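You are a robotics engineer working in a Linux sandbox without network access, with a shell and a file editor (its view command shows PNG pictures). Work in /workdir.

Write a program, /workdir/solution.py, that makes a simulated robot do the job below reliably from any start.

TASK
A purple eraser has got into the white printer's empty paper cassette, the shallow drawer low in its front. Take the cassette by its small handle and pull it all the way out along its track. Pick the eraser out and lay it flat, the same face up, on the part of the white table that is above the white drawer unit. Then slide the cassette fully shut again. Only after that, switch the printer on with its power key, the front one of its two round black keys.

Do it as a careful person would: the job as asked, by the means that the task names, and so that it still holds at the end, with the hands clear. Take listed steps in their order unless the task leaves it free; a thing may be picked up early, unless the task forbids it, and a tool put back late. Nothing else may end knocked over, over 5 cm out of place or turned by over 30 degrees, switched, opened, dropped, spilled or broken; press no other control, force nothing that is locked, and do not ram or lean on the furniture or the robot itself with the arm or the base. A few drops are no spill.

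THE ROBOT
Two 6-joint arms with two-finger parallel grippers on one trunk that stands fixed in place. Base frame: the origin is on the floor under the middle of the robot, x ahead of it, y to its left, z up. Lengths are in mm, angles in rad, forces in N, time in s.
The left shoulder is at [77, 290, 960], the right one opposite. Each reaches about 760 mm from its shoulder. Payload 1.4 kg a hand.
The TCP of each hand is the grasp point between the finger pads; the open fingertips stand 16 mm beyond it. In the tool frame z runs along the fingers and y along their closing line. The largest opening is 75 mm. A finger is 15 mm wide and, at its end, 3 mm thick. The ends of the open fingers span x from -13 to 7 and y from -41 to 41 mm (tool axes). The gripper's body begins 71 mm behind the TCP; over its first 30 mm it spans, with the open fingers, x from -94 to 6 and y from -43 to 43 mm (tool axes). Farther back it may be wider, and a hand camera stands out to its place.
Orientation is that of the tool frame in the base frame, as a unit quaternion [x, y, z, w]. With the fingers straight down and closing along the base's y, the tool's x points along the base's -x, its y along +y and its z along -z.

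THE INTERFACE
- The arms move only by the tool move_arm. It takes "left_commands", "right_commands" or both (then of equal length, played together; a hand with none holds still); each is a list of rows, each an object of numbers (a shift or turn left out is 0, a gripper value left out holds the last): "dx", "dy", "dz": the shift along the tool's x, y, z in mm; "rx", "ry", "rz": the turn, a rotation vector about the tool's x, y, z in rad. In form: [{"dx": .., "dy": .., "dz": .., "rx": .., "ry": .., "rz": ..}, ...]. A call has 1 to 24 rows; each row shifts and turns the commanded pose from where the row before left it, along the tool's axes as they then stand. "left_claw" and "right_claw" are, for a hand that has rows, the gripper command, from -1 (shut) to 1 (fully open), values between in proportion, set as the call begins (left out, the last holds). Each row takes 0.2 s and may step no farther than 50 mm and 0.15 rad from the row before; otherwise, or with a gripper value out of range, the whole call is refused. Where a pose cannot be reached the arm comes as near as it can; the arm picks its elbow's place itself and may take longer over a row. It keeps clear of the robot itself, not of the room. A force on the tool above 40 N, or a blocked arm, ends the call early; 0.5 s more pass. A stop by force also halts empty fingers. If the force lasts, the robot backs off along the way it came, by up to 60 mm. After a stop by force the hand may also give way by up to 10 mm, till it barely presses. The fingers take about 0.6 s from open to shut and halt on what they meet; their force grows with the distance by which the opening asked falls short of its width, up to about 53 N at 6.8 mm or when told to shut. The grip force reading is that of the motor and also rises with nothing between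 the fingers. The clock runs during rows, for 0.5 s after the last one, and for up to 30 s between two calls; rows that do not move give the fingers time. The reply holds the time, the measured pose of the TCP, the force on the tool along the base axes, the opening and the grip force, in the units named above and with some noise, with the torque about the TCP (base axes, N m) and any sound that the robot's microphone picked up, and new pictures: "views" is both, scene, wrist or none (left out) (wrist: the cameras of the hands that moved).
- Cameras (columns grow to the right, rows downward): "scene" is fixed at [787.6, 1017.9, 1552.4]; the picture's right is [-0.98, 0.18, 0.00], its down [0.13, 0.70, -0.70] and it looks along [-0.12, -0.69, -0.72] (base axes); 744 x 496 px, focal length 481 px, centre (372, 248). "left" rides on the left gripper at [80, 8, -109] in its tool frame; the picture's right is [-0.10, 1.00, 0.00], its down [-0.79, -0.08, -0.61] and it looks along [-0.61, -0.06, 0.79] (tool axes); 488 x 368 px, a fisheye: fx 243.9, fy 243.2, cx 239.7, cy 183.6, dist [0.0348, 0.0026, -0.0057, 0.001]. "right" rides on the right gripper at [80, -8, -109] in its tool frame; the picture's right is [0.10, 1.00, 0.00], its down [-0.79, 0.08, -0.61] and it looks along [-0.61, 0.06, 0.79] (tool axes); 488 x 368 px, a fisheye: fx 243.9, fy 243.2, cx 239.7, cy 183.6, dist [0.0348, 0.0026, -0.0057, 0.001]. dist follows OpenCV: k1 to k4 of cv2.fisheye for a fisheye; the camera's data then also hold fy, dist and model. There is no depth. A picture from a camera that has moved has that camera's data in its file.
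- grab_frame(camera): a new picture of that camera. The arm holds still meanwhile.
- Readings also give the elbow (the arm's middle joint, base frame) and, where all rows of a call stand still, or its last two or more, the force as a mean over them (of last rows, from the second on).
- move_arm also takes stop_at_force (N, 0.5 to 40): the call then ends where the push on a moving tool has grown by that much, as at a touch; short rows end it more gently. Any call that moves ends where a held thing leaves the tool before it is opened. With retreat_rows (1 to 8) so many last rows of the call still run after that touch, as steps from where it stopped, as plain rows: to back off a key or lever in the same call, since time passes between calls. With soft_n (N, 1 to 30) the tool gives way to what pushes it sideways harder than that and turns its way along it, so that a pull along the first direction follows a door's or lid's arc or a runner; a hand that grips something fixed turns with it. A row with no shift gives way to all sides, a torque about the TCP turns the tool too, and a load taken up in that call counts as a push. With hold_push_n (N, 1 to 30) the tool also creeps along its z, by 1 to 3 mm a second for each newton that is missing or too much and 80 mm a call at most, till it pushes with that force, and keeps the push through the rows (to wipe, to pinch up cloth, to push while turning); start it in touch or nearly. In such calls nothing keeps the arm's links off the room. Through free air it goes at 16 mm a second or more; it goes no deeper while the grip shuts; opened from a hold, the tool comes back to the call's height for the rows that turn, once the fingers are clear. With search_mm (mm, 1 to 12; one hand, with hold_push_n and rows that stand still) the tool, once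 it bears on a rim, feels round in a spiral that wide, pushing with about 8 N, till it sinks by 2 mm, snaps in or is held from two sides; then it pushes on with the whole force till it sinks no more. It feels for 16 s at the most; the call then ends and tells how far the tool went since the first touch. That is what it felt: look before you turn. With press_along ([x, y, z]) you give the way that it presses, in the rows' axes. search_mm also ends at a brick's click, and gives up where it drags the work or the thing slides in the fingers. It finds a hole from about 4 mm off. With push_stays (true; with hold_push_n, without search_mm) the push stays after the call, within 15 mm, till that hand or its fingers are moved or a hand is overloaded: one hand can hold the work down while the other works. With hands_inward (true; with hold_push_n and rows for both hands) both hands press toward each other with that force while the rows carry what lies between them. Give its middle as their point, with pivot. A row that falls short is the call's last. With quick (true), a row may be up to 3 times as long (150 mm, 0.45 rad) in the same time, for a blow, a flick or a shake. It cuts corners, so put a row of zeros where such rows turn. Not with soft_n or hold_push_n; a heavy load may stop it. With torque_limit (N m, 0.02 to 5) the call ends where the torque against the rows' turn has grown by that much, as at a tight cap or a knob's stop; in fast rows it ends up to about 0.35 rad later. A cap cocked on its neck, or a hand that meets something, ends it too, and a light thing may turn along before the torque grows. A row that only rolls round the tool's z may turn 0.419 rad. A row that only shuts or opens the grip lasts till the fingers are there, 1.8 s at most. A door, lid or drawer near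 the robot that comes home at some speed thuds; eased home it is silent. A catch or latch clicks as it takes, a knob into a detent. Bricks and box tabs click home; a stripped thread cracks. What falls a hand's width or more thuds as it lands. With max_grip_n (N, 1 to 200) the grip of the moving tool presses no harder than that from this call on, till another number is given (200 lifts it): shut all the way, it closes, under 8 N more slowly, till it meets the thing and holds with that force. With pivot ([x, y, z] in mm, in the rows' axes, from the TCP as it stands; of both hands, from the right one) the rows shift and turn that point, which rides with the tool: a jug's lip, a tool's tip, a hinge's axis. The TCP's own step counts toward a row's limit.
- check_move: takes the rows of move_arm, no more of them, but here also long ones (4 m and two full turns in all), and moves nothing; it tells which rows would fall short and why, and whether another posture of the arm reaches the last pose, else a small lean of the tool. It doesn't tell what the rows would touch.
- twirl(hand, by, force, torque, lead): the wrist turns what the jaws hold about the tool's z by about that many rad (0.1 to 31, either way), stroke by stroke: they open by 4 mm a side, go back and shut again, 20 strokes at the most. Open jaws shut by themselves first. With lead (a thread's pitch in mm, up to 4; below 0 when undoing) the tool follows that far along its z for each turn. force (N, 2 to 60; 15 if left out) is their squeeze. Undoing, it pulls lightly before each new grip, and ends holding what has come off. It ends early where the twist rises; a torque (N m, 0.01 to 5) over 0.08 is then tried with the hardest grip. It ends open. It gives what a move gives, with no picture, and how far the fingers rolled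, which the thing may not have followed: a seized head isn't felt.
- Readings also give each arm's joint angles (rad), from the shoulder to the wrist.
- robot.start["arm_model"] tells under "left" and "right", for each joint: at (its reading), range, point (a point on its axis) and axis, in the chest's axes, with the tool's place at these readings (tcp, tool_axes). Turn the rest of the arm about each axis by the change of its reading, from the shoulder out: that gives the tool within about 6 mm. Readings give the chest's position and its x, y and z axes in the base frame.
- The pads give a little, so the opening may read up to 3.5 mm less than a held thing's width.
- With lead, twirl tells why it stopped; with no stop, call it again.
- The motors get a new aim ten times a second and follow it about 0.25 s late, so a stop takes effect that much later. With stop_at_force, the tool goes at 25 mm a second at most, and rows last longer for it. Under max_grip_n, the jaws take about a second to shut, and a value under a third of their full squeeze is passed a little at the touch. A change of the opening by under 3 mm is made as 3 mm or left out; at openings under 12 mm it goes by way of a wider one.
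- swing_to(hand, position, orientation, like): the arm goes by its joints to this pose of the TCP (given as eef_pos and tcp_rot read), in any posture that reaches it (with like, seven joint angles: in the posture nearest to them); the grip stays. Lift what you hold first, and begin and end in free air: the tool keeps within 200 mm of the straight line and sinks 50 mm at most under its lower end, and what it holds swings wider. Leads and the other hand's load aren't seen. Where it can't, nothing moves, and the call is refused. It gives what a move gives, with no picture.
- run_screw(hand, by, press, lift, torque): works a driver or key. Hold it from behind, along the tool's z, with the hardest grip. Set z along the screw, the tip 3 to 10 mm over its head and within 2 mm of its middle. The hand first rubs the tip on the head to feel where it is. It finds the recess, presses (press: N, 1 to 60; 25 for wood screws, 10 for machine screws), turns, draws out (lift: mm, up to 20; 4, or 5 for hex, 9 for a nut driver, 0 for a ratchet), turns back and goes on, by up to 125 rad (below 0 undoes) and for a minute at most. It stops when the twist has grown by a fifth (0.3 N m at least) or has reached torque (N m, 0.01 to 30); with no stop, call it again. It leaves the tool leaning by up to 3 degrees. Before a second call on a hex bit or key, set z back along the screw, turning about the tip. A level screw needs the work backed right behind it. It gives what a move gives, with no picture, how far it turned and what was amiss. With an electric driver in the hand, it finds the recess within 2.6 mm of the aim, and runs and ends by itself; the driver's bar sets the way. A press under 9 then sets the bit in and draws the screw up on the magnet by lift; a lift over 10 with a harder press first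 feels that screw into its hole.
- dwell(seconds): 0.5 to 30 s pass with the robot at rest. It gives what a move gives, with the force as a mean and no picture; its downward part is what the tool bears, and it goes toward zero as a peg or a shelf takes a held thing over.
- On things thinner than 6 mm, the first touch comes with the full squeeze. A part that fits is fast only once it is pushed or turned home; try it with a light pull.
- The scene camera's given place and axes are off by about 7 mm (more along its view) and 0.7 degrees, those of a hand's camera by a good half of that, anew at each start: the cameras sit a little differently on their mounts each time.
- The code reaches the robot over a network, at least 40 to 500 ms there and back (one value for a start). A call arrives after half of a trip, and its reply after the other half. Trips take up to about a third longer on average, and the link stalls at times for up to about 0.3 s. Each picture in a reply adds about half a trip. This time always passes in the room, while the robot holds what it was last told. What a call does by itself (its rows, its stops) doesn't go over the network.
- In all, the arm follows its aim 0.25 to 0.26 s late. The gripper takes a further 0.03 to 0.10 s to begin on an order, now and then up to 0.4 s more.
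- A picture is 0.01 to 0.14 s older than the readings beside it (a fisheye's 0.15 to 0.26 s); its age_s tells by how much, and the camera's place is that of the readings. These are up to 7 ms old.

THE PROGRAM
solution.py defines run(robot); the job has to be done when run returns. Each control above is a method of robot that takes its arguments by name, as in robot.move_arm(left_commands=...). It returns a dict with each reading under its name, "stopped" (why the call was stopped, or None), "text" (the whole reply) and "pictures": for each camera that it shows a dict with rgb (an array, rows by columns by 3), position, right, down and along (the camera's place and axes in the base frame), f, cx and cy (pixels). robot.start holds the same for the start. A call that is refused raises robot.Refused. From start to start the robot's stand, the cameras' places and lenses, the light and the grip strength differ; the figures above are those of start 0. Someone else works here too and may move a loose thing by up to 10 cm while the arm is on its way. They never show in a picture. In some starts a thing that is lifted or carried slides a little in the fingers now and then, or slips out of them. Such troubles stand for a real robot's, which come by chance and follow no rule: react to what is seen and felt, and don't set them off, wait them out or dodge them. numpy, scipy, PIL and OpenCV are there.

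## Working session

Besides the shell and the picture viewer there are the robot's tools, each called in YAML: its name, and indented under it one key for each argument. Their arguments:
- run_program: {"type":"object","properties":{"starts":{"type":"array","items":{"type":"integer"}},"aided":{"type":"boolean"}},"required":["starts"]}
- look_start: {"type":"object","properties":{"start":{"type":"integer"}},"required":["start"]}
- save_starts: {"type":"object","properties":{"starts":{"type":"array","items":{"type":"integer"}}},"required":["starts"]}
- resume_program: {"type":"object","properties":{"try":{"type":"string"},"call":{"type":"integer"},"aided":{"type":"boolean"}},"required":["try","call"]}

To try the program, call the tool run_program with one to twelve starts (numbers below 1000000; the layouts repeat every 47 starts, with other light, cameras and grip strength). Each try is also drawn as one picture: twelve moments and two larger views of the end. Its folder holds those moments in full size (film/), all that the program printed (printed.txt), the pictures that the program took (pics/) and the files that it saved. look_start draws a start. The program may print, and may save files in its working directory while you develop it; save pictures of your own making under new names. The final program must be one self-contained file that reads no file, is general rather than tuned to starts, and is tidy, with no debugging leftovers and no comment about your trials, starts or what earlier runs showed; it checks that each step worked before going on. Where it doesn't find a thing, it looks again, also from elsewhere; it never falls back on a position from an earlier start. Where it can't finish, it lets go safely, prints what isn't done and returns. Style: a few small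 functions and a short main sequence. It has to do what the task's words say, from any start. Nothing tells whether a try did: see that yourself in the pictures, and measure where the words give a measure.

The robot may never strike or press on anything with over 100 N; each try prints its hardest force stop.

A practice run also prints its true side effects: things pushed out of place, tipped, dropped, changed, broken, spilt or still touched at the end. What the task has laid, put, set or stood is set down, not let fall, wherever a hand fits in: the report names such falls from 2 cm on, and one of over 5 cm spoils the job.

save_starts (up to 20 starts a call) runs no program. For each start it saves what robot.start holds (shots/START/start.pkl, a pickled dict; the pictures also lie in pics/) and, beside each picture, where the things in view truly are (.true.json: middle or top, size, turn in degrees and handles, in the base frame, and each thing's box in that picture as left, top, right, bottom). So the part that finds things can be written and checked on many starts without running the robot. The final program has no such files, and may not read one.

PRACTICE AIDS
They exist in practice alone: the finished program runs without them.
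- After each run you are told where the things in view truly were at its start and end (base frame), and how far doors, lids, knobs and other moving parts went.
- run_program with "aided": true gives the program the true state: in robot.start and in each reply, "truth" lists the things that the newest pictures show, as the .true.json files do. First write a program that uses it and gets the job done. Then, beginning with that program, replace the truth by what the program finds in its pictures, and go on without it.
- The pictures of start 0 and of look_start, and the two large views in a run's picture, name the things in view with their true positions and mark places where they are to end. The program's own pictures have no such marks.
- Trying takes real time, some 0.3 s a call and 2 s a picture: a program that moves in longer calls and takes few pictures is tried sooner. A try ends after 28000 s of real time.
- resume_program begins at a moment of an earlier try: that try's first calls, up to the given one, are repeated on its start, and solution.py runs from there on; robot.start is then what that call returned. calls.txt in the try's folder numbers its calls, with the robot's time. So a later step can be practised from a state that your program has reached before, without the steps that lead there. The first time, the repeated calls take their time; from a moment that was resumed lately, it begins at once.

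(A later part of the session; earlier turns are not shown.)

View /workdir/pics/chk_zoom_046.png

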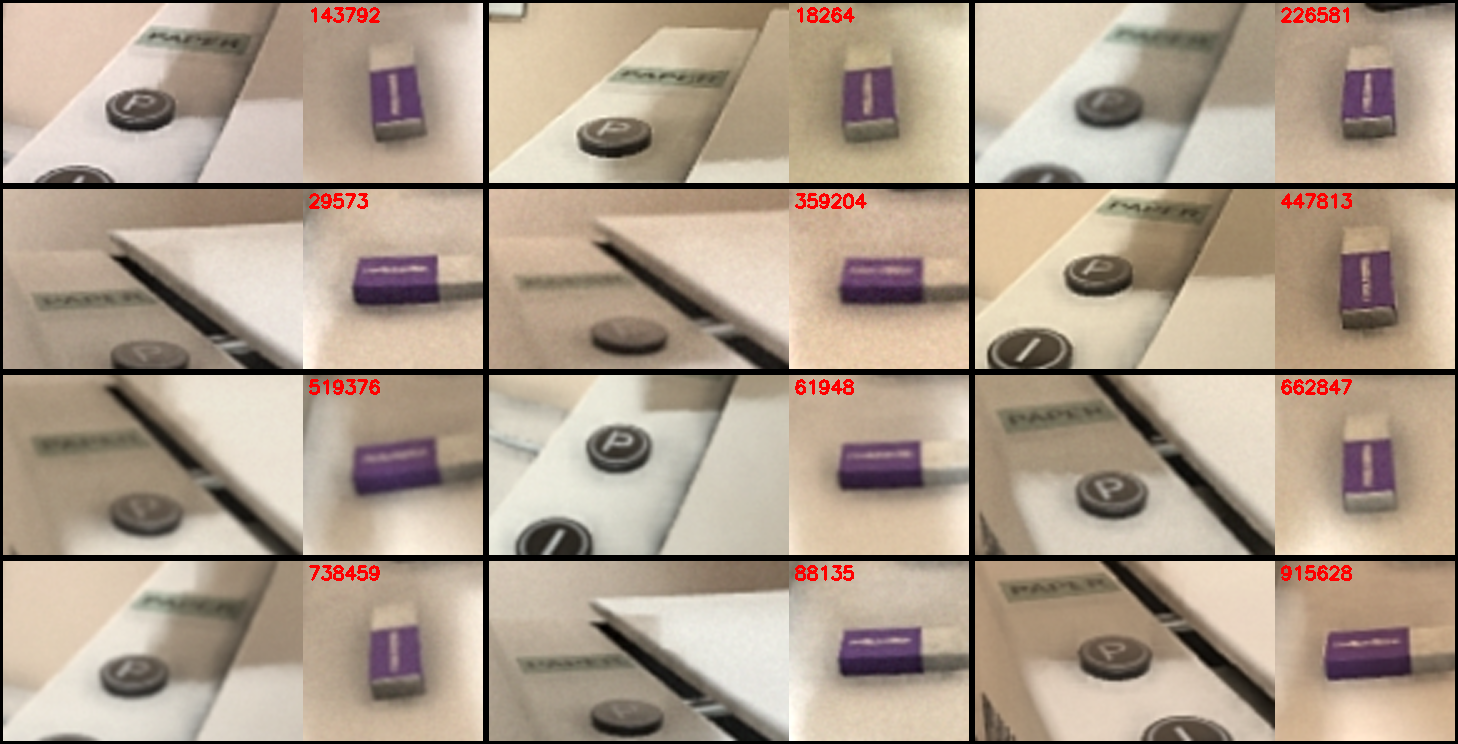

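View /workdir/pics/long_a.png

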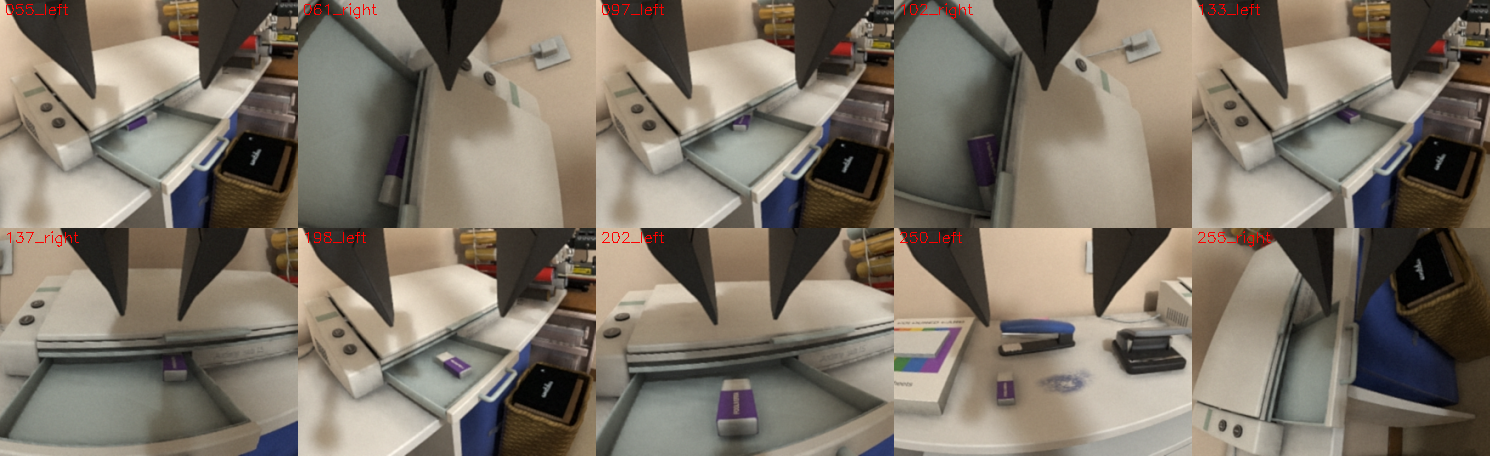

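run_program:
  starts: [21937,54386,79015,162748,274639,336152,491827,585063,707394,829471,893256,976140]

```text
start 21937: the program ran to its end; ended at 178 s after 136 calls; force stops 0; side effects: none; picture: runs/047_start21937/film.png
truly, at the start (base frame, mm): printer paper cassette middle [650.0, -133.0, 770.0], slid to 0.0 (shut 0.0, open 125.0); white table top [650.0, 380.0, 757.0], turned -90.0 degrees; printer power key middle [624.0, -25.0, 817.0], slid to -0.0 (shut 0.0, open 2.0); hole punch lever middle [610.0, 162.0, 815.0], turned to -0.0 degrees (shut 0.0, open 16.0); printer print key middle [664.0, -25.0, 831.0], slid to -0.0 (shut 0.0, open 2.0); printer lid middle [684.0, -270.0, 842.0], turned to -0.0 degrees (shut 0.0, open 85.0); hole punch middle [620.0, 160.0, 776.0], turned -100.0 degrees; roll end cap middle [482.0, -552.0, 908.0], turned -90.0 degrees
truly, at the end (base frame, mm): printer paper cassette middle [650.0, -133.0, 770.0], slid to 0.1 (shut 0.0, open 125.0); eraser middle [575.0, 398.0, 763.0], turned -89.0 degrees; white table top [650.0, 380.0, 757.0], turned -90.0 degrees; printer power key middle [624.0, -25.0, 817.0], slid to -0.0 (shut 0.0, open 2.0); roll end cap middle [482.0, -552.0, 908.0], turned -90.0 degrees; hole punch lever middle [610.0, 162.0, 815.0], turned to -0.0 degrees (shut 0.0, open 16.0); roll end cap middle [484.0, -604.0, 909.0], turned -90.0 degrees; printer lid middle [684.0, -270.0, 842.0], turned to -0.0 degrees (shut 0.0, open 85.0); hole punch middle [620.0, 160.0, 776.0], turned -100.0 degrees; stapler arm middle [700.0, 348.0, 798.0], turned to -0.0 degrees (shut 0.0, open 9.0); glitter gold vinyl roll middle [646.0, -552.0, 908.0], turned -90.0 degrees; pale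 vinyl roll middle [663.0, -551.0, 965.0], turned -90.0 degrees; roll end cap middle [481.0, -686.0, 917.0], turned -90.0 degrees; transfer printer middle [695.0, -244.0, 813.0], turned -90.0 degrees; stapler middle [700.0, 350.0, 773.0], turned -82.0 degrees; pearl vinyl roll middle [668.0, -552.0, 1018.0], turned -90.0 degrees
truly, parts that move: printer paper cassette slides from 0 (shut) to 125 (open) mm: 0 at the start, 0 to 125 on the way, 0.1 at the end; printer power key slides from 0 (shut) to 2 (open) mm: -0 at the start, -0 to 0.5 on the way, -0 at the end; hole punch lever turns from 0 (shut) to 16 (open) degrees: -0 at the start, -0 to -0 on the way, -0 at the end; printer print key slides from 0 (shut) to 2 (open) mm: -0 at the start, -0 to -0 on the way, -0 at the end; printer lid turns from 0 (shut) to 85 (open) degrees: -0 at the start, -0 to -0 on the way, -0 at the end; stapler arm turns from 0 (shut) to 9 (open) degrees: -0 at the start, -0 to -0 on the way, -0 at the end; top white drawer unit drawer slides from 0 (shut) to 265 (open) mm: 0 at the start, 0 to 0 on the way, 0 at the end; swatch book cover turns from 0 (shut) to 180 (open) degrees: -0 at the start, -0 to -0 on the way, -0 at the end

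start 54386: the program ran to its end; ended at 198 s after 133 calls; force stops 0; side effects: none; picture: runs/047_start54386/film.png
truly, at the start (base frame, mm): printer paper cassette middle [650.0, -133.0, 770.0], slid to 0.0 (shut 0.0, open 125.0); white table top [650.0, 380.0, 757.0], turned -90.0 degrees; printer power key middle [624.0, -25.0, 817.0], slid to -0.0 (shut 0.0, open 2.0); hole punch lever middle [610.0, 162.0, 815.0], turned to -0.0 degrees (shut 0.0, open 16.0); printer print key middle [664.0, -25.0, 831.0], slid to -0.0 (shut 0.0, open 2.0); hole punch middle [620.0, 160.0, 776.0], turned -100.0 degrees; printer lid middle [684.0, -270.0, 842.0], turned to -0.0 degrees (shut 0.0, open 85.0)
truly, at the end (base frame, mm): printer paper cassette middle [650.0, -133.0, 770.0], slid to 0.1 (shut 0.0, open 125.0); eraser middle [573.0, 400.0, 763.0], turned 0.0 degrees; white table top [650.0, 380.0, 757.0], turned -90.0 degrees; printer power key middle [624.0, -25.0, 817.0], slid to -0.0 (shut 0.0, open 2.0); roll end cap middle [482.0, -552.0, 908.0], turned -90.0 degrees; hole punch lever middle [610.0, 162.0, 815.0], turned to -0.0 degrees (shut 0.0, open 16.0); roll end cap middle [484.0, -604.0, 909.0], turned -90.0 degrees; printer lid middle [683.0, -270.0, 842.0], turned to -0.0 degrees (shut 0.0, open 85.0); hole punch middle [620.0, 160.0, 776.0], turned -100.0 degrees; glitter gold vinyl roll middle [646.0, -552.0, 908.0], turned -90.0 degrees; stapler arm middle [700.0, 348.0, 798.0], turned to -0.0 degrees (shut 0.0, open 9.0); pale vinyl roll middle [663.0, -551.0, 965.0], turned -90.0 degrees; roll end cap middle [481.0, -686.0, 917.0], turned -90.0 degrees; transfer printer middle [695.0, -244.0, 813.0], turned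 -90.0 degrees; stapler middle [700.0, 350.0, 773.0], turned -82.0 degrees; pearl vinyl roll middle [668.0, -552.0, 1018.0], turned -90.0 degrees
truly, parts that move: printer paper cassette slides from 0 (shut) to 125 (open) mm: 0 at the start, 0 to 125 on the way, 0.1 at the end; printer power key slides from 0 (shut) to 2 (open) mm: -0 at the start, -0 to 1.2 on the way, -0 at the end; hole punch lever turns from 0 (shut) to 16 (open) degrees: -0 at the start, -0 to -0 on the way, -0 at the end; printer print key slides from 0 (shut) to 2 (open) mm: -0 at the start, -0 to -0 on the way, -0 at the end; printer lid turns from 0 (shut) to 85 (open) degrees: -0 at the start, -0 to -0 on the way, -0 at the end; stapler arm turns from 0 (shut) to 9 (open) degrees: -0 at the start, -0 to -0 on the way, -0 at the end; top white drawer unit drawer slides from 0 (shut) to 265 (open) mm: 0 at the start, 0 to 0 on the way, 0 at the end; swatch book cover turns from 0 (shut) to 180 (open) degrees: -0 at the start, -0 to -0 on the way, -0 at the end

start 79015: the program ran to its end; ended at 310 s after 189 calls; force stops 0; side effects: none; picture: runs/047_start79015/film.png
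truly, at the start (base frame, mm): printer paper cassette middle [750.0, -133.0, 770.0], slid to 0.0 (shut 0.0, open 125.0); white table top [750.0, 380.0, 757.0], turned -90.0 degrees; printer power key middle [724.0, -25.0, 817.0], slid to -0.0 (shut 0.0, open 2.0); hole punch lever middle [710.0, 162.0, 815.0], turned to -0.0 degrees (shut 0.0, open 16.0)
truly, at the end (base frame, mm): printer paper cassette middle [750.0, -133.0, 770.0], slid to 0.1 (shut 0.0, open 125.0); eraser middle [675.0, 406.0, 763.0], turned 0.0 degrees; white table top [750.0, 380.0, 757.0], turned -90.0 degrees; printer power key middle [724.0, -25.0, 817.0], slid to -0.0 (shut 0.0, open 2.0); roll end cap middle [582.0, -552.0, 908.0], turned -90.0 degrees; roll end cap middle [584.0, -604.0, 909.0], turned -90.0 degrees; hole punch lever middle [710.0, 162.0, 815.0], turned to -0.0 degrees (shut 0.0, open 16.0)
truly, parts that move: printer paper cassette slides from 0 (shut) to 125 (open) mm: 0 at the start, 0 to 125 on the way, 0.1 at the end; printer power key slides from 0 (shut) to 2 (open) mm: -0 at the start, -0 to -0 on the way, -0 at the end; hole punch lever turns from 0 (shut) to 16 (open) degrees: -0 at the start, -0 to -0 on the way, -0 at the end; printer print key slides from 0 (shut) to 2 (open) mm: -0 at the start, -0 to -0 on the way, -0 at the end; stapler arm turns from 0 (shut) to 9 (open) degrees: -0 at the start, -0 to -0 on the way, -0 at the end; printer lid turns from 0 (shut) to 85 (open) degrees: -0 at the start, -0 to -0 on the way, -0 at the end; top white drawer unit drawer slides from 0 (shut) to 265 (open) mm: 0 at the start, 0 to 0 on the way, 0 at the end; swatch book cover turns from 0 (shut) to 180 (open) degrees: -0 at the start, -0 to -0 on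 the way, -0 at the end

start 162748: the program ran to its end; ended at 200 s after 132 calls; force stops 0; side effects: none; picture: runs/047_start162748/film.png
truly, at the start (base frame, mm): printer paper cassette middle [700.0, -133.0, 770.0], slid to 0.0 (shut 0.0, open 125.0); white table top [700.0, 380.0, 757.0], turned -90.0 degrees; printer power key middle [674.0, -25.0, 817.0], slid to -0.0 (shut 0.0, open 2.0); hole punch lever middle [660.0, 162.0, 815.0], turned to -0.0 degrees (shut 0.0, open 16.0); roll end cap middle [532.0, -552.0, 908.0], turned -90.0 degrees; hole punch middle [670.0, 160.0, 776.0], turned -100.0 degrees; printer lid middle [734.0, -270.0, 842.0], turned to -0.0 degrees (shut 0.0, open 85.0); printer print key middle [714.0, -25.0, 831.0], slid to -0.0 (shut 0.0, open 2.0)
truly, at the end (base frame, mm): printer paper cassette middle [700.0, -133.0, 770.0], slid to 0.1 (shut 0.0, open 125.0); eraser middle [632.0, 397.0, 763.0], turned 0.0 degrees; white table top [700.0, 380.0, 757.0], turned -90.0 degrees; printer power key middle [674.0, -25.0, 817.0], slid to -0.0 (shut 0.0, open 2.0); roll end cap middle [532.0, -552.0, 908.0], turned -90.0 degrees; roll end cap middle [534.0, -604.0, 909.0], turned -90.0 degrees; hole punch lever middle [660.0, 162.0, 815.0], turned to -0.0 degrees (shut 0.0, open 16.0); hole punch middle [670.0, 160.0, 776.0], turned -100.0 degrees; printer lid middle [734.0, -270.0, 842.0], turned to -0.0 degrees (shut 0.0, open 85.0); roll end cap middle [531.0, -686.0, 917.0], turned -90.0 degrees; stapler arm middle [750.0, 348.0, 798.0], turned to -0.0 degrees (shut 0.0, open 9.0)
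truly, parts that move: printer paper cassette slides from 0 (shut) to 125 (open) mm: 0 at the start, 0 to 125 on the way, 0.1 at the end; printer power key slides from 0 (shut) to 2 (open) mm: -0 at the start, -0 to 0.8 on the way, -0 at the end; hole punch lever turns from 0 (shut) to 16 (open) degrees: -0 at the start, -0 to -0 on the way, -0 at the end; printer lid turns from 0 (shut) to 85 (open) degrees: -0 at the start, -0 to -0 on the way, -0 at the end; printer print key slides from 0 (shut) to 2 (open) mm: -0 at the start, -0 to -0 on the way, -0 at the end; stapler arm turns from 0 (shut) to 9 (open) degrees: -0 at the start, -0 to -0 on the way, -0 at the end; top white drawer unit drawer slides from 0 (shut) to 265 (open) mm: 0 at the start, 0 to 0 on the way, 0 at the end; swatch book cover turns from 0 (shut) to 180 (open) degrees: -0 at the start, -0 to -0 on the way, -0 at the end

start 274639: the program ran to its end; ended at 281 s after 185 calls; force stops 0; side effects: none; picture: runs/047_start274639/film.png
truly, at the start (base frame, mm): printer paper cassette middle [750.0, -133.0, 770.0], slid to 0.0 (shut 0.0, open 125.0); white table top [750.0, 380.0, 757.0], turned -90.0 degrees; printer power key middle [724.0, -25.0, 817.0], slid to -0.0 (shut 0.0, open 2.0)
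truly, at the end (base frame, mm): printer paper cassette middle [750.0, -133.0, 770.0], slid to 0.2 (shut 0.0, open 125.0); eraser middle [672.0, 407.0, 763.0], turned 0.0 degrees; white table top [750.0, 380.0, 757.0], turned -90.0 degrees; printer power key middle [724.0, -25.0, 817.0], slid to -0.0 (shut 0.0, open 2.0); roll end cap middle [582.0, -552.0, 908.0], turned -90.0 degrees; roll end cap middle [584.0, -604.0, 909.0], turned -90.0 degrees; hole punch lever middle [710.0, 162.0, 815.0], turned to -0.0 degrees (shut 0.0, open 16.0)
truly, parts that move: printer paper cassette slides from 0 (shut) to 125 (open) mm: 0 at the start, 0 to 125 on the way, 0.2 at the end; printer power key slides from 0 (shut) to 2 (open) mm: -0 at the start, -0 to 0.9 on the way, -0 at the end; hole punch lever turns from 0 (shut) to 16 (open) degrees: -0 at the start, -0 to -0 on the way, -0 at the end; printer print key slides from 0 (shut) to 2 (open) mm: -0 at the start, -0 to -0 on the way, -0 at the end; stapler arm turns from 0 (shut) to 9 (open) degrees: -0 at the start, -0 to -0 on the way, -0 at the end; printer lid turns from 0 (shut) to 85 (open) degrees: -0 at the start, -0 to -0 on the way, -0 at the end; top white drawer unit drawer slides from 0 (shut) to 265 (open) mm: 0 at the start, 0 to 0 on the way, 0 at the end; swatch book cover turns from 0 (shut) to 180 (open) degrees: -0 at the start, -0 to -0 on the way, -0 at the end

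start 336152: the program ran to its end; ended at 276 s after 196 calls; force stops 0; side effects: none; picture: runs/047_start336152/film.png
truly, at the start (base frame, mm): printer paper cassette middle [750.0, -133.0, 770.0], slid to 0.0 (shut 0.0, open 125.0); white table top [750.0, 380.0, 757.0], turned -90.0 degrees; printer power key middle [724.0, -25.0, 817.0], slid to -0.0 (shut 0.0, open 2.0); hole punch lever middle [710.0, 162.0, 815.0], turned to -0.0 degrees (shut 0.0, open 16.0)
truly, at the end (base frame, mm): printer paper cassette middle [749.0, -133.0, 770.0], slid to 0.1 (shut 0.0, open 125.0); eraser middle [670.0, 417.0, 763.0], turned 0.0 degrees; white table top [750.0, 380.0, 757.0], turned -90.0 degrees; printer power key middle [724.0, -25.0, 817.0], slid to -0.0 (shut 0.0, open 2.0); roll end cap middle [582.0, -552.0, 908.0], turned -90.0 degrees; roll end cap middle [584.0, -604.0, 909.0], turned -90.0 degrees; hole punch lever middle [710.0, 162.0, 815.0], turned to -0.0 degrees (shut 0.0, open 16.0)
truly, parts that move: printer paper cassette slides from 0 (shut) to 125 (open) mm: 0 at the start, 0 to 125 on the way, 0.1 at the end; printer power key slides from 0 (shut) to 2 (open) mm: -0 at the start, -0 to 0.7 on the way, -0 at the end; hole punch lever turns from 0 (shut) to 16 (open) degrees: -0 at the start, -0 to -0 on the way, -0 at the end; printer print key slides from 0 (shut) to 2 (open) mm: -0 at the start, -0 to -0 on the way, -0 at the end; stapler arm turns from 0 (shut) to 9 (open) degrees: -0 at the start, -0 to -0 on the way, -0 at the end; printer lid turns from 0 (shut) to 85 (open) degrees: -0 at the start, -0 to -0 on the way, -0 at the end; top white drawer unit drawer slides from 0 (shut) to 265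 (open) mm: 0 at the start, 0 to 0 on the way, 0 at the end; swatch book cover turns from 0 (shut) to 180 (open) degrees: -0 at the start, -0 to -0 on the way, -0 at the end

start 491827: the program ran to its end; ended at 189 s after 138 calls; force stops 0; side effects: none; picture: runs/047_start491827/film.png
truly, at the start (base frame, mm): printer paper cassette middle [700.0, -133.0, 770.0], slid to 0.0 (shut 0.0, open 125.0); white table top [700.0, 380.0, 757.0], turned -90.0 degrees; printer power key middle [674.0, -25.0, 817.0], slid to -0.0 (shut 0.0, open 2.0)
truly, at the end (base frame, mm): printer paper cassette middle [700.0, -133.0, 770.0], slid to 0.1 (shut 0.0, open 125.0); eraser middle [628.0, 414.0, 763.0], turned 0.0 degrees; white table top [700.0, 380.0, 757.0], turned -90.0 degrees; printer power key middle [674.0, -25.0, 817.0], slid to -0.0 (shut 0.0, open 2.0); roll end cap middle [532.0, -552.0, 908.0], turned -90.0 degrees; roll end cap middle [534.0, -604.0, 909.0], turned -90.0 degrees; hole punch lever middle [660.0, 162.0, 815.0], turned to -0.0 degrees (shut 0.0, open 16.0); hole punch middle [670.0, 160.0, 776.0], turned -100.0 degrees; printer lid middle [734.0, -270.0, 842.0], turned to -0.0 degrees (shut 0.0, open 85.0); roll end cap middle [531.0, -686.0, 917.0], turned -90.0 degrees
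truly, parts that move: printer paper cassette slides from 0 (shut) to 125 (open) mm: 0 at the start, 0 to 125 on the way, 0.1 at the end; printer power key slides from 0 (shut) to 2 (open) mm: -0 at the start, -0 to 0.8 on the way, -0 at the end; hole punch lever turns from 0 (shut) to 16 (open) degrees: -0 at the start, -0 to -0 on the way, -0 at the end; printer print key slides from 0 (shut) to 2 (open) mm: -0 at the start, -0 to -0 on the way, -0 at the end; stapler arm turns from 0 (shut) to 9 (open) degrees: -0 at the start, -0 to -0 on the way, -0 at the end; printer lid turns from 0 (shut) to 85 (open) degrees: -0 at the start, -0 to -0 on the way, -0 at the end; top white drawer unit drawer slides from 0 (shut) to 265 (open) mm: 0 at the start, 0 to 0 on the way, 0 at the end; swatch book cover turns from 0 (shut) to 180 (open) degrees: -0 at the start, -0 to -0 on the way, -0 at the end

start 585063: the program ran to its end; ended at 223 s after 153 calls; force stops 0; side effects: none; picture: runs/047_start585063/film.png
truly, at the start (base frame, mm): printer paper cassette middle [650.0, -133.0, 770.0], slid to 0.0 (shut 0.0, open 125.0); white table top [650.0, 380.0, 757.0], turned -90.0 degrees; printer power key middle [624.0, -25.0, 817.0], slid to -0.0 (shut 0.0, open 2.0); hole punch lever middle [610.0, 162.0, 815.0], turned to -0.0 degrees (shut 0.0, open 16.0); printer print key middle [664.0, -25.0, 831.0], slid to -0.0 (shut 0.0, open 2.0); printer lid middle [684.0, -270.0, 842.0], turned to -0.0 degrees (shut 0.0, open 85.0); hole punch middle [620.0, 160.0, 776.0], turned -100.0 degrees; roll end cap middle [482.0, -552.0, 908.0], turned -90.0 degrees
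truly, at the end (base frame, mm): printer paper cassette middle [650.0, -133.0, 770.0], slid to 0.2 (shut 0.0, open 125.0); eraser middle [569.0, 400.0, 763.0], turned -88.0 degrees; white table top [650.0, 380.0, 757.0], turned -90.0 degrees; printer power key middle [624.0, -25.0, 817.0], slid to -0.0 (shut 0.0, open 2.0); roll end cap middle [482.0, -552.0, 908.0], turned -90.0 degrees; hole punch lever middle [610.0, 162.0, 815.0], turned to -0.0 degrees (shut 0.0, open 16.0); roll end cap middle [484.0, -604.0, 909.0], turned -90.0 degrees; printer lid middle [684.0, -270.0, 842.0], turned to -0.0 degrees (shut 0.0, open 85.0); hole punch middle [620.0, 160.0, 776.0], turned -100.0 degrees; glitter gold vinyl roll middle [646.0, -552.0, 908.0], turned -90.0 degrees; stapler arm middle [700.0, 348.0, 798.0], turned to -0.0 degrees (shut 0.0, open 9.0); pale vinyl roll middle [663.0, -551.0, 965.0], turned -90.0 degrees; roll end cap middle [481.0, -686.0, 917.0], turned -90.0 degrees; transfer printer middle [695.0, -244.0, 813.0], turned -90.0 degrees; stapler middle [700.0, 350.0, 773.0], turned -82.0 degrees; pearl vinyl roll middle [668.0, -552.0, 1018.0], turned -90.0 degrees
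truly, parts that move: printer paper cassette slides from 0 (shut) to 125 (open) mm: 0 at the start, 0 to 125 on the way, 0.2 at the end; printer power key slides from 0 (shut) to 2 (open) mm: -0 at the start, -0 to 0.6 on the way, -0 at the end; hole punch lever turns from 0 (shut) to 16 (open) degrees: -0 at the start, -0 to -0 on the way, -0 at the end; printer print key slides from 0 (shut) to 2 (open) mm: -0 at the start, -0 to -0 on the way, -0 at the end; printer lid turns from 0 (shut) to 85 (open) degrees: -0 at the start, -0 to -0 on the way, -0 at the end; stapler arm turns from 0 (shut) to 9 (open) degrees: -0 at the start, -0 to -0 on the way, -0 at the end; top white drawer unit drawer slides from 0 (shut) to 265 (open) mm: 0 at the start, 0 to 0 on the way, 0 at the end; swatch book cover turns from 0 (shut) to 180 (open) degrees: -0 at the start, -0 to -0 on the way, -0 at the end

start 707394: the program ran to its end; ended at 315 s after 224 calls; force stops 0; side effects: none; picture: runs/047_start707394/film.png
truly, at the start (base frame, mm): printer paper cassette middle [700.0, -133.0, 770.0], slid to 0.0 (shut 0.0, open 125.0); white table top [700.0, 380.0, 757.0], turned -90.0 degrees; printer power key middle [674.0, -25.0, 817.0], slid to -0.0 (shut 0.0, open 2.0)
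truly, at the end (base frame, mm): printer paper cassette middle [699.0, -133.0, 770.0], slid to 0.0 (shut 0.0, open 125.0); eraser middle [624.0, 409.0, 763.0], turned 179.0 degrees; white table top [700.0, 380.0, 757.0], turned -90.0 degrees; printer power key middle [674.0, -25.0, 817.0], slid to -0.0 (shut 0.0, open 2.0); roll end cap middle [532.0, -552.0, 908.0], turned -90.0 degrees; roll end cap middle [534.0, -604.0, 909.0], turned -90.0 degrees; hole punch lever middle [660.0, 162.0, 815.0], turned to -0.0 degrees (shut 0.0, open 16.0); printer lid middle [733.0, -270.0, 842.0], turned to -0.0 degrees (shut 0.0, open 85.0); hole punch middle [670.0, 160.0, 776.0], turned -100.0 degrees; roll end cap middle [531.0, -686.0, 917.0], turned -90.0 degrees; glitter gold vinyl roll middle [696.0, -552.0, 908.0], turned -90.0 degrees
truly, parts that move: printer paper cassette slides from 0 (shut) to 125 (open) mm: 0 at the start, 0 to 125 on the way, 0 at the end; printer power key slides from 0 (shut) to 2 (open) mm: -0 at the start, -0 to 0.8 on the way, -0 at the end; hole punch lever turns from 0 (shut) to 16 (open) degrees: -0 at the start, -0 to -0 on the way, -0 at the end; printer print key slides from 0 (shut) to 2 (open) mm: -0 at the start, -0 to -0 on the way, -0 at the end; stapler arm turns from 0 (shut) to 9 (open) degrees: -0 at the start, -0 to -0 on the way, -0 at the end; printer lid turns from 0 (shut) to 85 (open) degrees: -0 at the start, -0 to -0 on the way, -0 at the end; top white drawer unit drawer slides from 0 (shut) to 265 (open) mm: 0 at the start, 0 to 0 on the way, 0 at the end; swatch book cover turns from 0 (shut) to 180 (open) degrees: -0 at the start, -0 to -0 on the way, -0 at the end

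start 829471: the program ran to its end; ended at 279 s after 204 calls; force stops 0; side effects: none; picture: runs/047_start829471/film.png
truly, at the start (base frame, mm): printer paper cassette middle [750.0, -83.0, 770.0], slid to 0.0 (shut 0.0, open 125.0); white table top [750.0, 430.0, 757.0], turned -90.0 degrees; printer power key middle [724.0, 25.0, 817.0], slid to -0.0 (shut 0.0, open 2.0); hole punch lever middle [710.0, 212.0, 815.0], turned to -0.0 degrees (shut 0.0, open 16.0)
truly, at the end (base frame, mm): printer paper cassette middle [750.0, -83.0, 770.0], slid to 0.0 (shut 0.0, open 125.0); eraser middle [670.0, 477.0, 763.0], turned 0.0 degrees; white table top [750.0, 430.0, 757.0], turned -90.0 degrees; printer power key middle [724.0, 25.0, 817.0], slid to -0.0 (shut 0.0, open 2.0); roll end cap middle [582.0, -502.0, 908.0], turned -90.0 degrees; roll end cap middle [584.0, -554.0, 909.0], turned -90.0 degrees; hole punch lever middle [710.0, 212.0, 815.0], turned to -0.0 degrees (shut 0.0, open 16.0); roll end cap middle [581.0, -636.0, 917.0], turned -90.0 degrees; roll end cap middle [579.0, -641.0, 857.0], turned -90.0 degrees
truly, parts that move: printer paper cassette slides from 0 (shut) to 125 (open) mm: 0 at the start, 0 to 125 on the way, 0 at the end; printer power key slides from 0 (shut) to 2 (open) mm: -0 at the start, -0 to 0.5 on the way, -0 at the end; hole punch lever turns from 0 (shut) to 16 (open) degrees: -0 at the start, -0 to -0 on the way, -0 at the end; printer print key slides from 0 (shut) to 2 (open) mm: -0 at the start, -0 to -0 on the way, -0 at the end; printer lid turns from 0 (shut) to 85 (open) degrees: -0 at the start, -0 to -0 on the way, -0 at the end; stapler arm turns from 0 (shut) to 9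 (open) degrees: -0 at the start, -0 to -0 on the way, -0 at the end; top white drawer unit drawer slides from 0 (shut) to 265 (open) mm: 0 at the start, 0 to 0 on the way, 0 at the end; swatch book cover turns from 0 (shut) to 180 (open) degrees: -0 at the start, -0 to -0 on the way, -0 at the end

start 893256: the program ran to its end; ended at 193 s after 130 calls; force stops 0; side effects: none; picture: runs/047_start893256/film.png
truly, at the start (base frame, mm): printer paper cassette middle [700.0, -83.0, 770.0], slid to 0.0 (shut 0.0, open 125.0); white table top [700.0, 430.0, 757.0], turned -90.0 degrees; printer power key middle [674.0, 25.0, 817.0], slid to -0.0 (shut 0.0, open 2.0); hole punch lever middle [660.0, 212.0, 815.0], turned to -0.0 degrees (shut 0.0, open 16.0); hole punch middle [670.0, 210.0, 776.0], turned -100.0 degrees; printer print key middle [714.0, 25.0, 831.0], slid to -0.0 (shut 0.0, open 2.0); roll end cap middle [532.0, -502.0, 908.0], turned -90.0 degrees
truly, at the end (base frame, mm): printer paper cassette middle [700.0, -83.0, 770.0], slid to 0.2 (shut 0.0, open 125.0); eraser middle [625.0, 467.0, 763.0], turned -90.0 degrees; white table top [700.0, 430.0, 757.0], turned -90.0 degrees; printer power key middle [674.0, 25.0, 817.0], slid to -0.0 (shut 0.0, open 2.0); roll end cap middle [532.0, -502.0, 908.0], turned -90.0 degrees; roll end cap middle [534.0, -554.0, 909.0], turned -90.0 degrees; hole punch lever middle [660.0, 212.0, 815.0], turned to -0.0 degrees (shut 0.0, open 16.0); roll end cap middle [531.0, -636.0, 917.0], turned -90.0 degrees; hole punch middle [670.0, 210.0, 776.0], turned -100.0 degrees; roll end cap middle [529.0, -641.0, 857.0], turned -90.0 degrees; glitter gold vinyl roll middle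 [696.0, -502.0, 908.0], turned -90.0 degrees; printer lid middle [734.0, -220.0, 842.0], turned to -0.0 degrees (shut 0.0, open 85.0); pale vinyl roll middle [713.0, -501.0, 965.0], turned -90.0 degrees; pearl vinyl roll middle [718.0, -502.0, 1018.0], turned -90.0 degrees; roll end cap middle [532.0, -690.0, 973.0], turned -90.0 degrees; matt red vinyl roll middle [708.0, -505.0, 851.0], turned -90.0 degrees
truly, parts that move: printer paper cassette slides from 0 (shut) to 125 (open) mm: 0 at the start, 0 to 125 on the way, 0.2 at the end; printer power key slides from 0 (shut) to 2 (open) mm: -0 at the start, -0 to 0.6 on the way, -0 at the end; hole punch lever turns from 0 (shut) to 16 (open) degrees: -0 at the start, -0 to -0 on the way, -0 at the end; printer print key slides from 0 (shut) to 2 (open) mm: -0 at the start, -0 to -0 on the way, -0 at the end; stapler arm turns from 0 (shut) to 9 (open) degrees: -0 at the start, -0 to -0 on the way, -0 at the end; printer lid turns from 0 (shut) to 85 (open) degrees: -0 at the start, -0 to -0 on the way, -0 at the end; top white drawer unit drawer slides from 0 (shut) to 265 (open) mm: 0 at the start, 0 to 0 on the way, 0 at the end; swatch book cover turns from 0 (shut) to 180 (open) degrees: -0 at the start, -0 to -0 on the way, -0 at the end

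start 976140: the program ran to its end; ended at 189 s after 142 calls; force stops 0; side effects: none; picture: runs/047_start976140/film.png
truly, at the start (base frame, mm): printer paper cassette middle [700.0, -133.0, 770.0], slid to 0.0 (shut 0.0, open 125.0); white table top [700.0, 380.0, 757.0], turned -90.0 degrees; printer power key middle [674.0, -25.0, 817.0], slid to -0.0 (shut 0.0, open 2.0); roll end cap middle [532.0, -552.0, 908.0], turned -90.0 degrees; printer lid middle [734.0, -270.0, 842.0], turned to -0.0 degrees (shut 0.0, open 85.0); hole punch lever middle [660.0, 162.0, 815.0], turned to -0.0 degrees (shut 0.0, open 16.0); roll end cap middle [534.0, -604.0, 909.0], turned -90.0 degrees
truly, at the end (base frame, mm): printer paper cassette middle [700.0, -133.0, 770.0], slid to 0.1 (shut 0.0, open 125.0); eraser middle [632.0, 411.0, 763.0], turned 1.0 degrees; white table top [700.0, 380.0, 757.0], turned -90.0 degrees; printer power key middle [674.0, -25.0, 817.0], slid to -0.0 (shut 0.0, open 2.0); roll end cap middle [532.0, -552.0, 908.0], turned -90.0 degrees; roll end cap middle [534.0, -604.0, 909.0], turned -90.0 degrees; hole punch lever middle [660.0, 162.0, 815.0], turned to -0.0 degrees (shut 0.0, open 16.0); printer lid middle [734.0, -270.0, 842.0], turned to -0.0 degrees (shut 0.0, open 85.0); hole punch middle [670.0, 160.0, 776.0], turned -100.0 degrees; roll end cap middle [531.0, -686.0, 917.0], turned -90.0 degrees; glitter gold vinyl roll middle [696.0, -552.0, 908.0], turned -90.0 degrees
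truly, parts that move: printer paper cassette slides from 0 (shut) to 125 (open) mm: 0 at the start, 0 to 125 on the way, 0.1 at the end; printer power key slides from 0 (shut) to 2 (open) mm: -0 at the start, -0 to 0.7 on the way, -0 at the end; printer lid turns from 0 (shut) to 85 (open) degrees: -0 at the start, -0 to -0 on the way, -0 at the end; hole punch lever turns from 0 (shut) to 16 (open) degrees: -0 at the start, -0 to -0 on the way, -0 at the end; printer print key slides from 0 (shut) to 2 (open) mm: -0 at the start, -0 to -0 on the way, -0 at the end; stapler arm turns from 0 (shut) to 9 (open) degrees: -0 at the start, -0 to -0 on the way, -0 at the end; top white drawer unit drawer slides from 0 (shut) to 265 (open) mm: 0 at the start, 0 to 0 on the way, 0 at the end; swatch book cover turns from 0 (shut) to 180 (open) degrees: -0 at the start, -0 to -0 on the way, -0 at the end
```

```bash
cd /workdir && for d in runs/047_start*; do echo "$d: printed $(wc -c < $d/printed.txt) pics: $(ls $d/pics/*.png | wc -l)"; done; python chk3.py 047; python - <<'E'
import cv2,glob,numpy as np
fs=sorted(glob.glob('runs/047_start79015/pics/*_left.png')+glob.glob('runs/047_start79015/pics/*_right.png'))[-2:]
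print(fs)
cv2.imwrite('pics/tmp.png',np.hstack([cv2.resize(cv2.imread(f)[::-1,::-1][215:345,180:340],None,fx=3.5,fy=3.5,interpolation=cv2.INTER_CUBIC) for f in fs]))
E
```

```text
runs/047_start162748: printed 0 pics: 22
runs/047_start21937: printed 0 pics: 22
runs/047_start274639: printed 0 pics: 24
runs/047_start336152: printed 0 pics: 24
runs/047_start491827: printed 0 pics: 22
runs/047_start54386: printed 0 pics: 22
runs/047_start585063: printed 0 pics: 26
runs/047_start707394: printed 0 pics: 26
runs/047_start79015: printed 0 pics: 24
runs/047_start829471: printed 0 pics: 24
runs/047_start893256: printed 0 pics: 22
runs/047_start976140: printed 0 pics: 22
['runs/047_start79015/pics/197_right.png', 'runs/047_start79015/pics/224_right.png']
```

View /workdir/pics/chk_zoom_047.png

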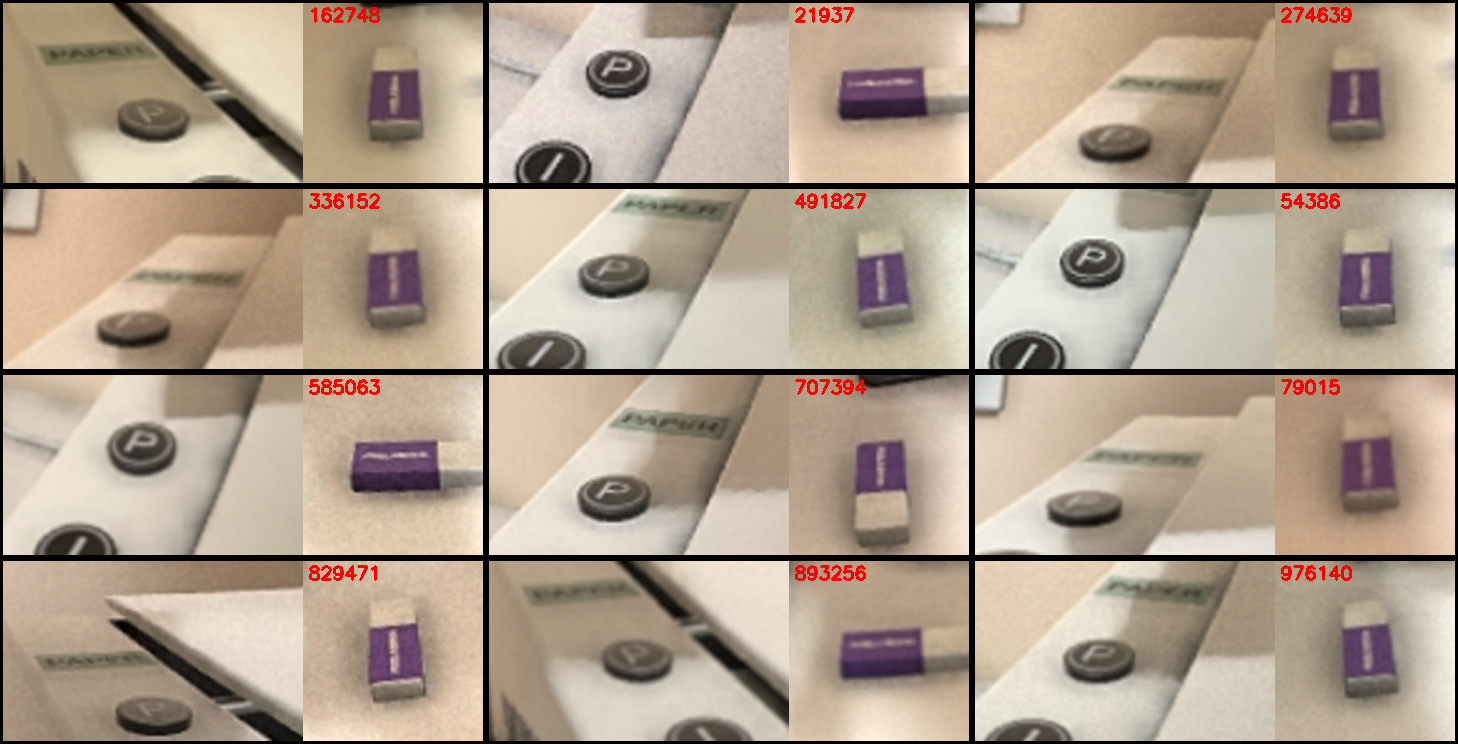

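View /workdir/pics/tmp.png

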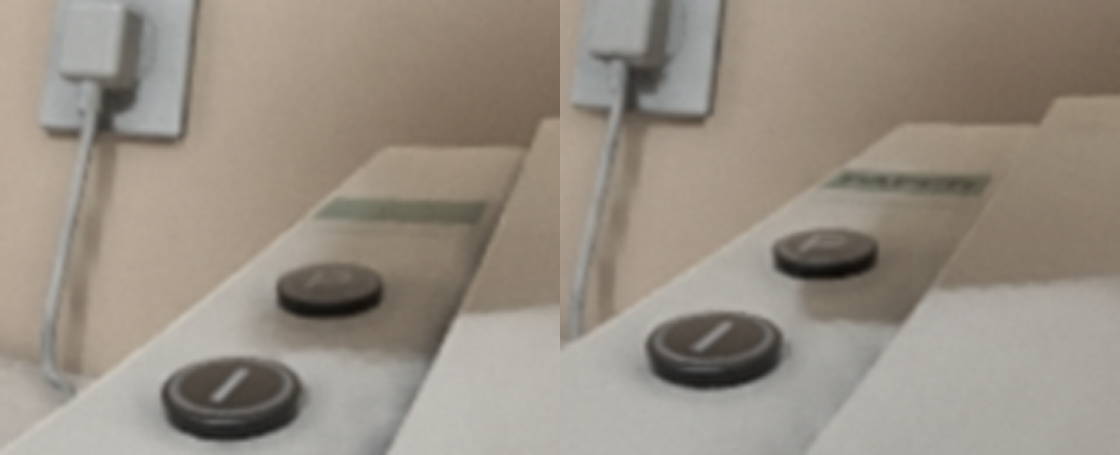

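```bash
cd /workdir && python - <<'E'
import cv2,glob,numpy as np
def pics(d): return sorted(glob.glob(d+'/pics/*_left.png')+glob.glob(d+'/pics/*_right.png'))
top=[]
for d in ('046_start61948','047_start21937','047_start54386','047_start585063'):
    im=cv2.resize(cv2.imread(pics('runs/'+d)[-1])[::-1,::-1][200:280,215:340],None,fx=2.4,fy=2.4,interpolation=cv2.INTER_CUBIC)
    cv2.putText(im,d[9:],(4,14),0,0.5,(0,0,255),1); top.append(im)
rows=[np.hstack(top)]
for d in ('046_start447813','047_start585063','047_start707394','047_start829471'):
    ts=[]
    for f in pics('runs/'+d)[11:-4]:
        im=cv2.resize(cv2.imread(f)[::-1,::-1][150:368,110:380].copy(),(150,121),interpolation=cv2.INTER_AREA)
        cv2.putText(im,d[9:]+' '+f.split('/')[-1][:5],(2,12),0,0.4,(0,0,255),1); ts.append(im)
    rows.append(np.hstack(ts))
W=max(r.shape[1] for r in rows)
cv2.imwrite('pics/tmp.png',np.vstack([cv2.copyMakeBorder(r,0,0,0,W-r.shape[1],cv2.BORDER_CONSTANT) for r in rows]))
E
cmp solution.py solution_v30.py && cmp solution.py runs/047_start976140/solution.py && echo "final file = tested file"
```

```text
final file = tested file
```

View /workdir/pics/tmp.png

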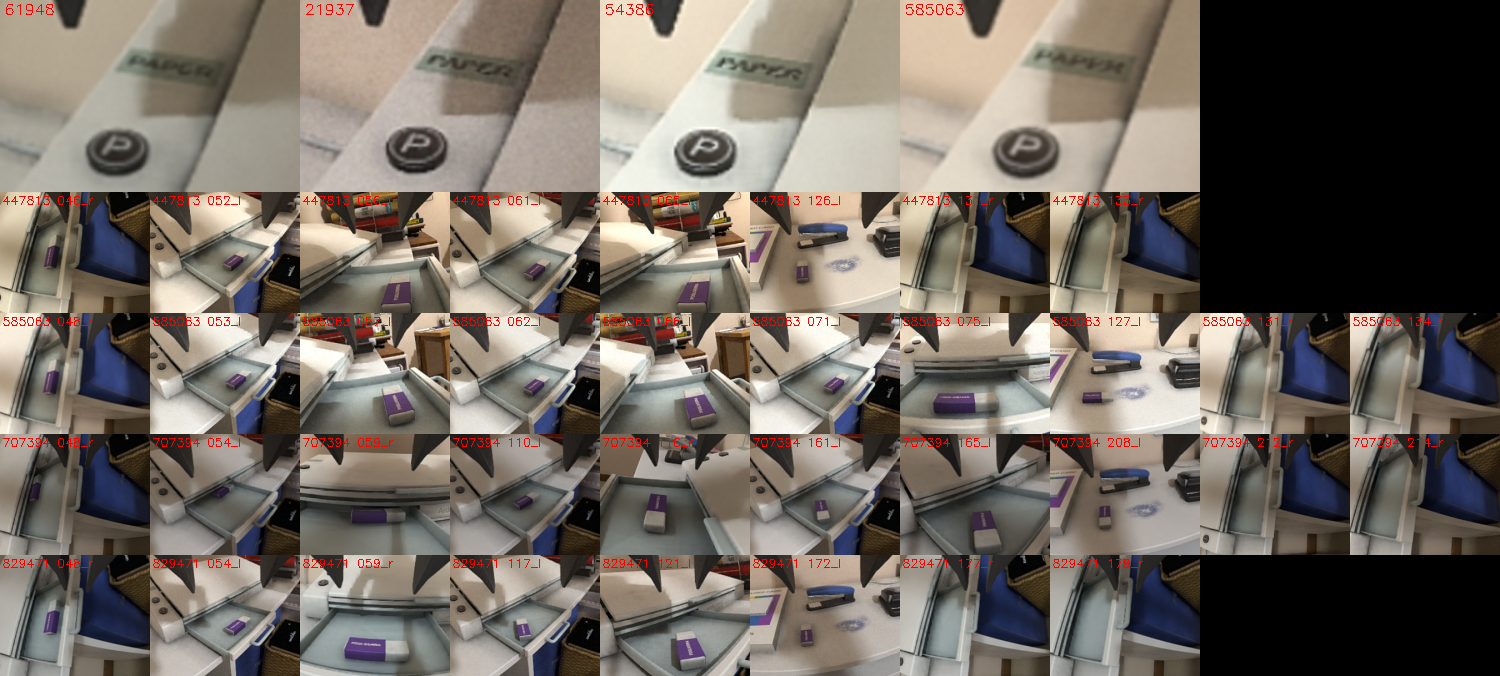

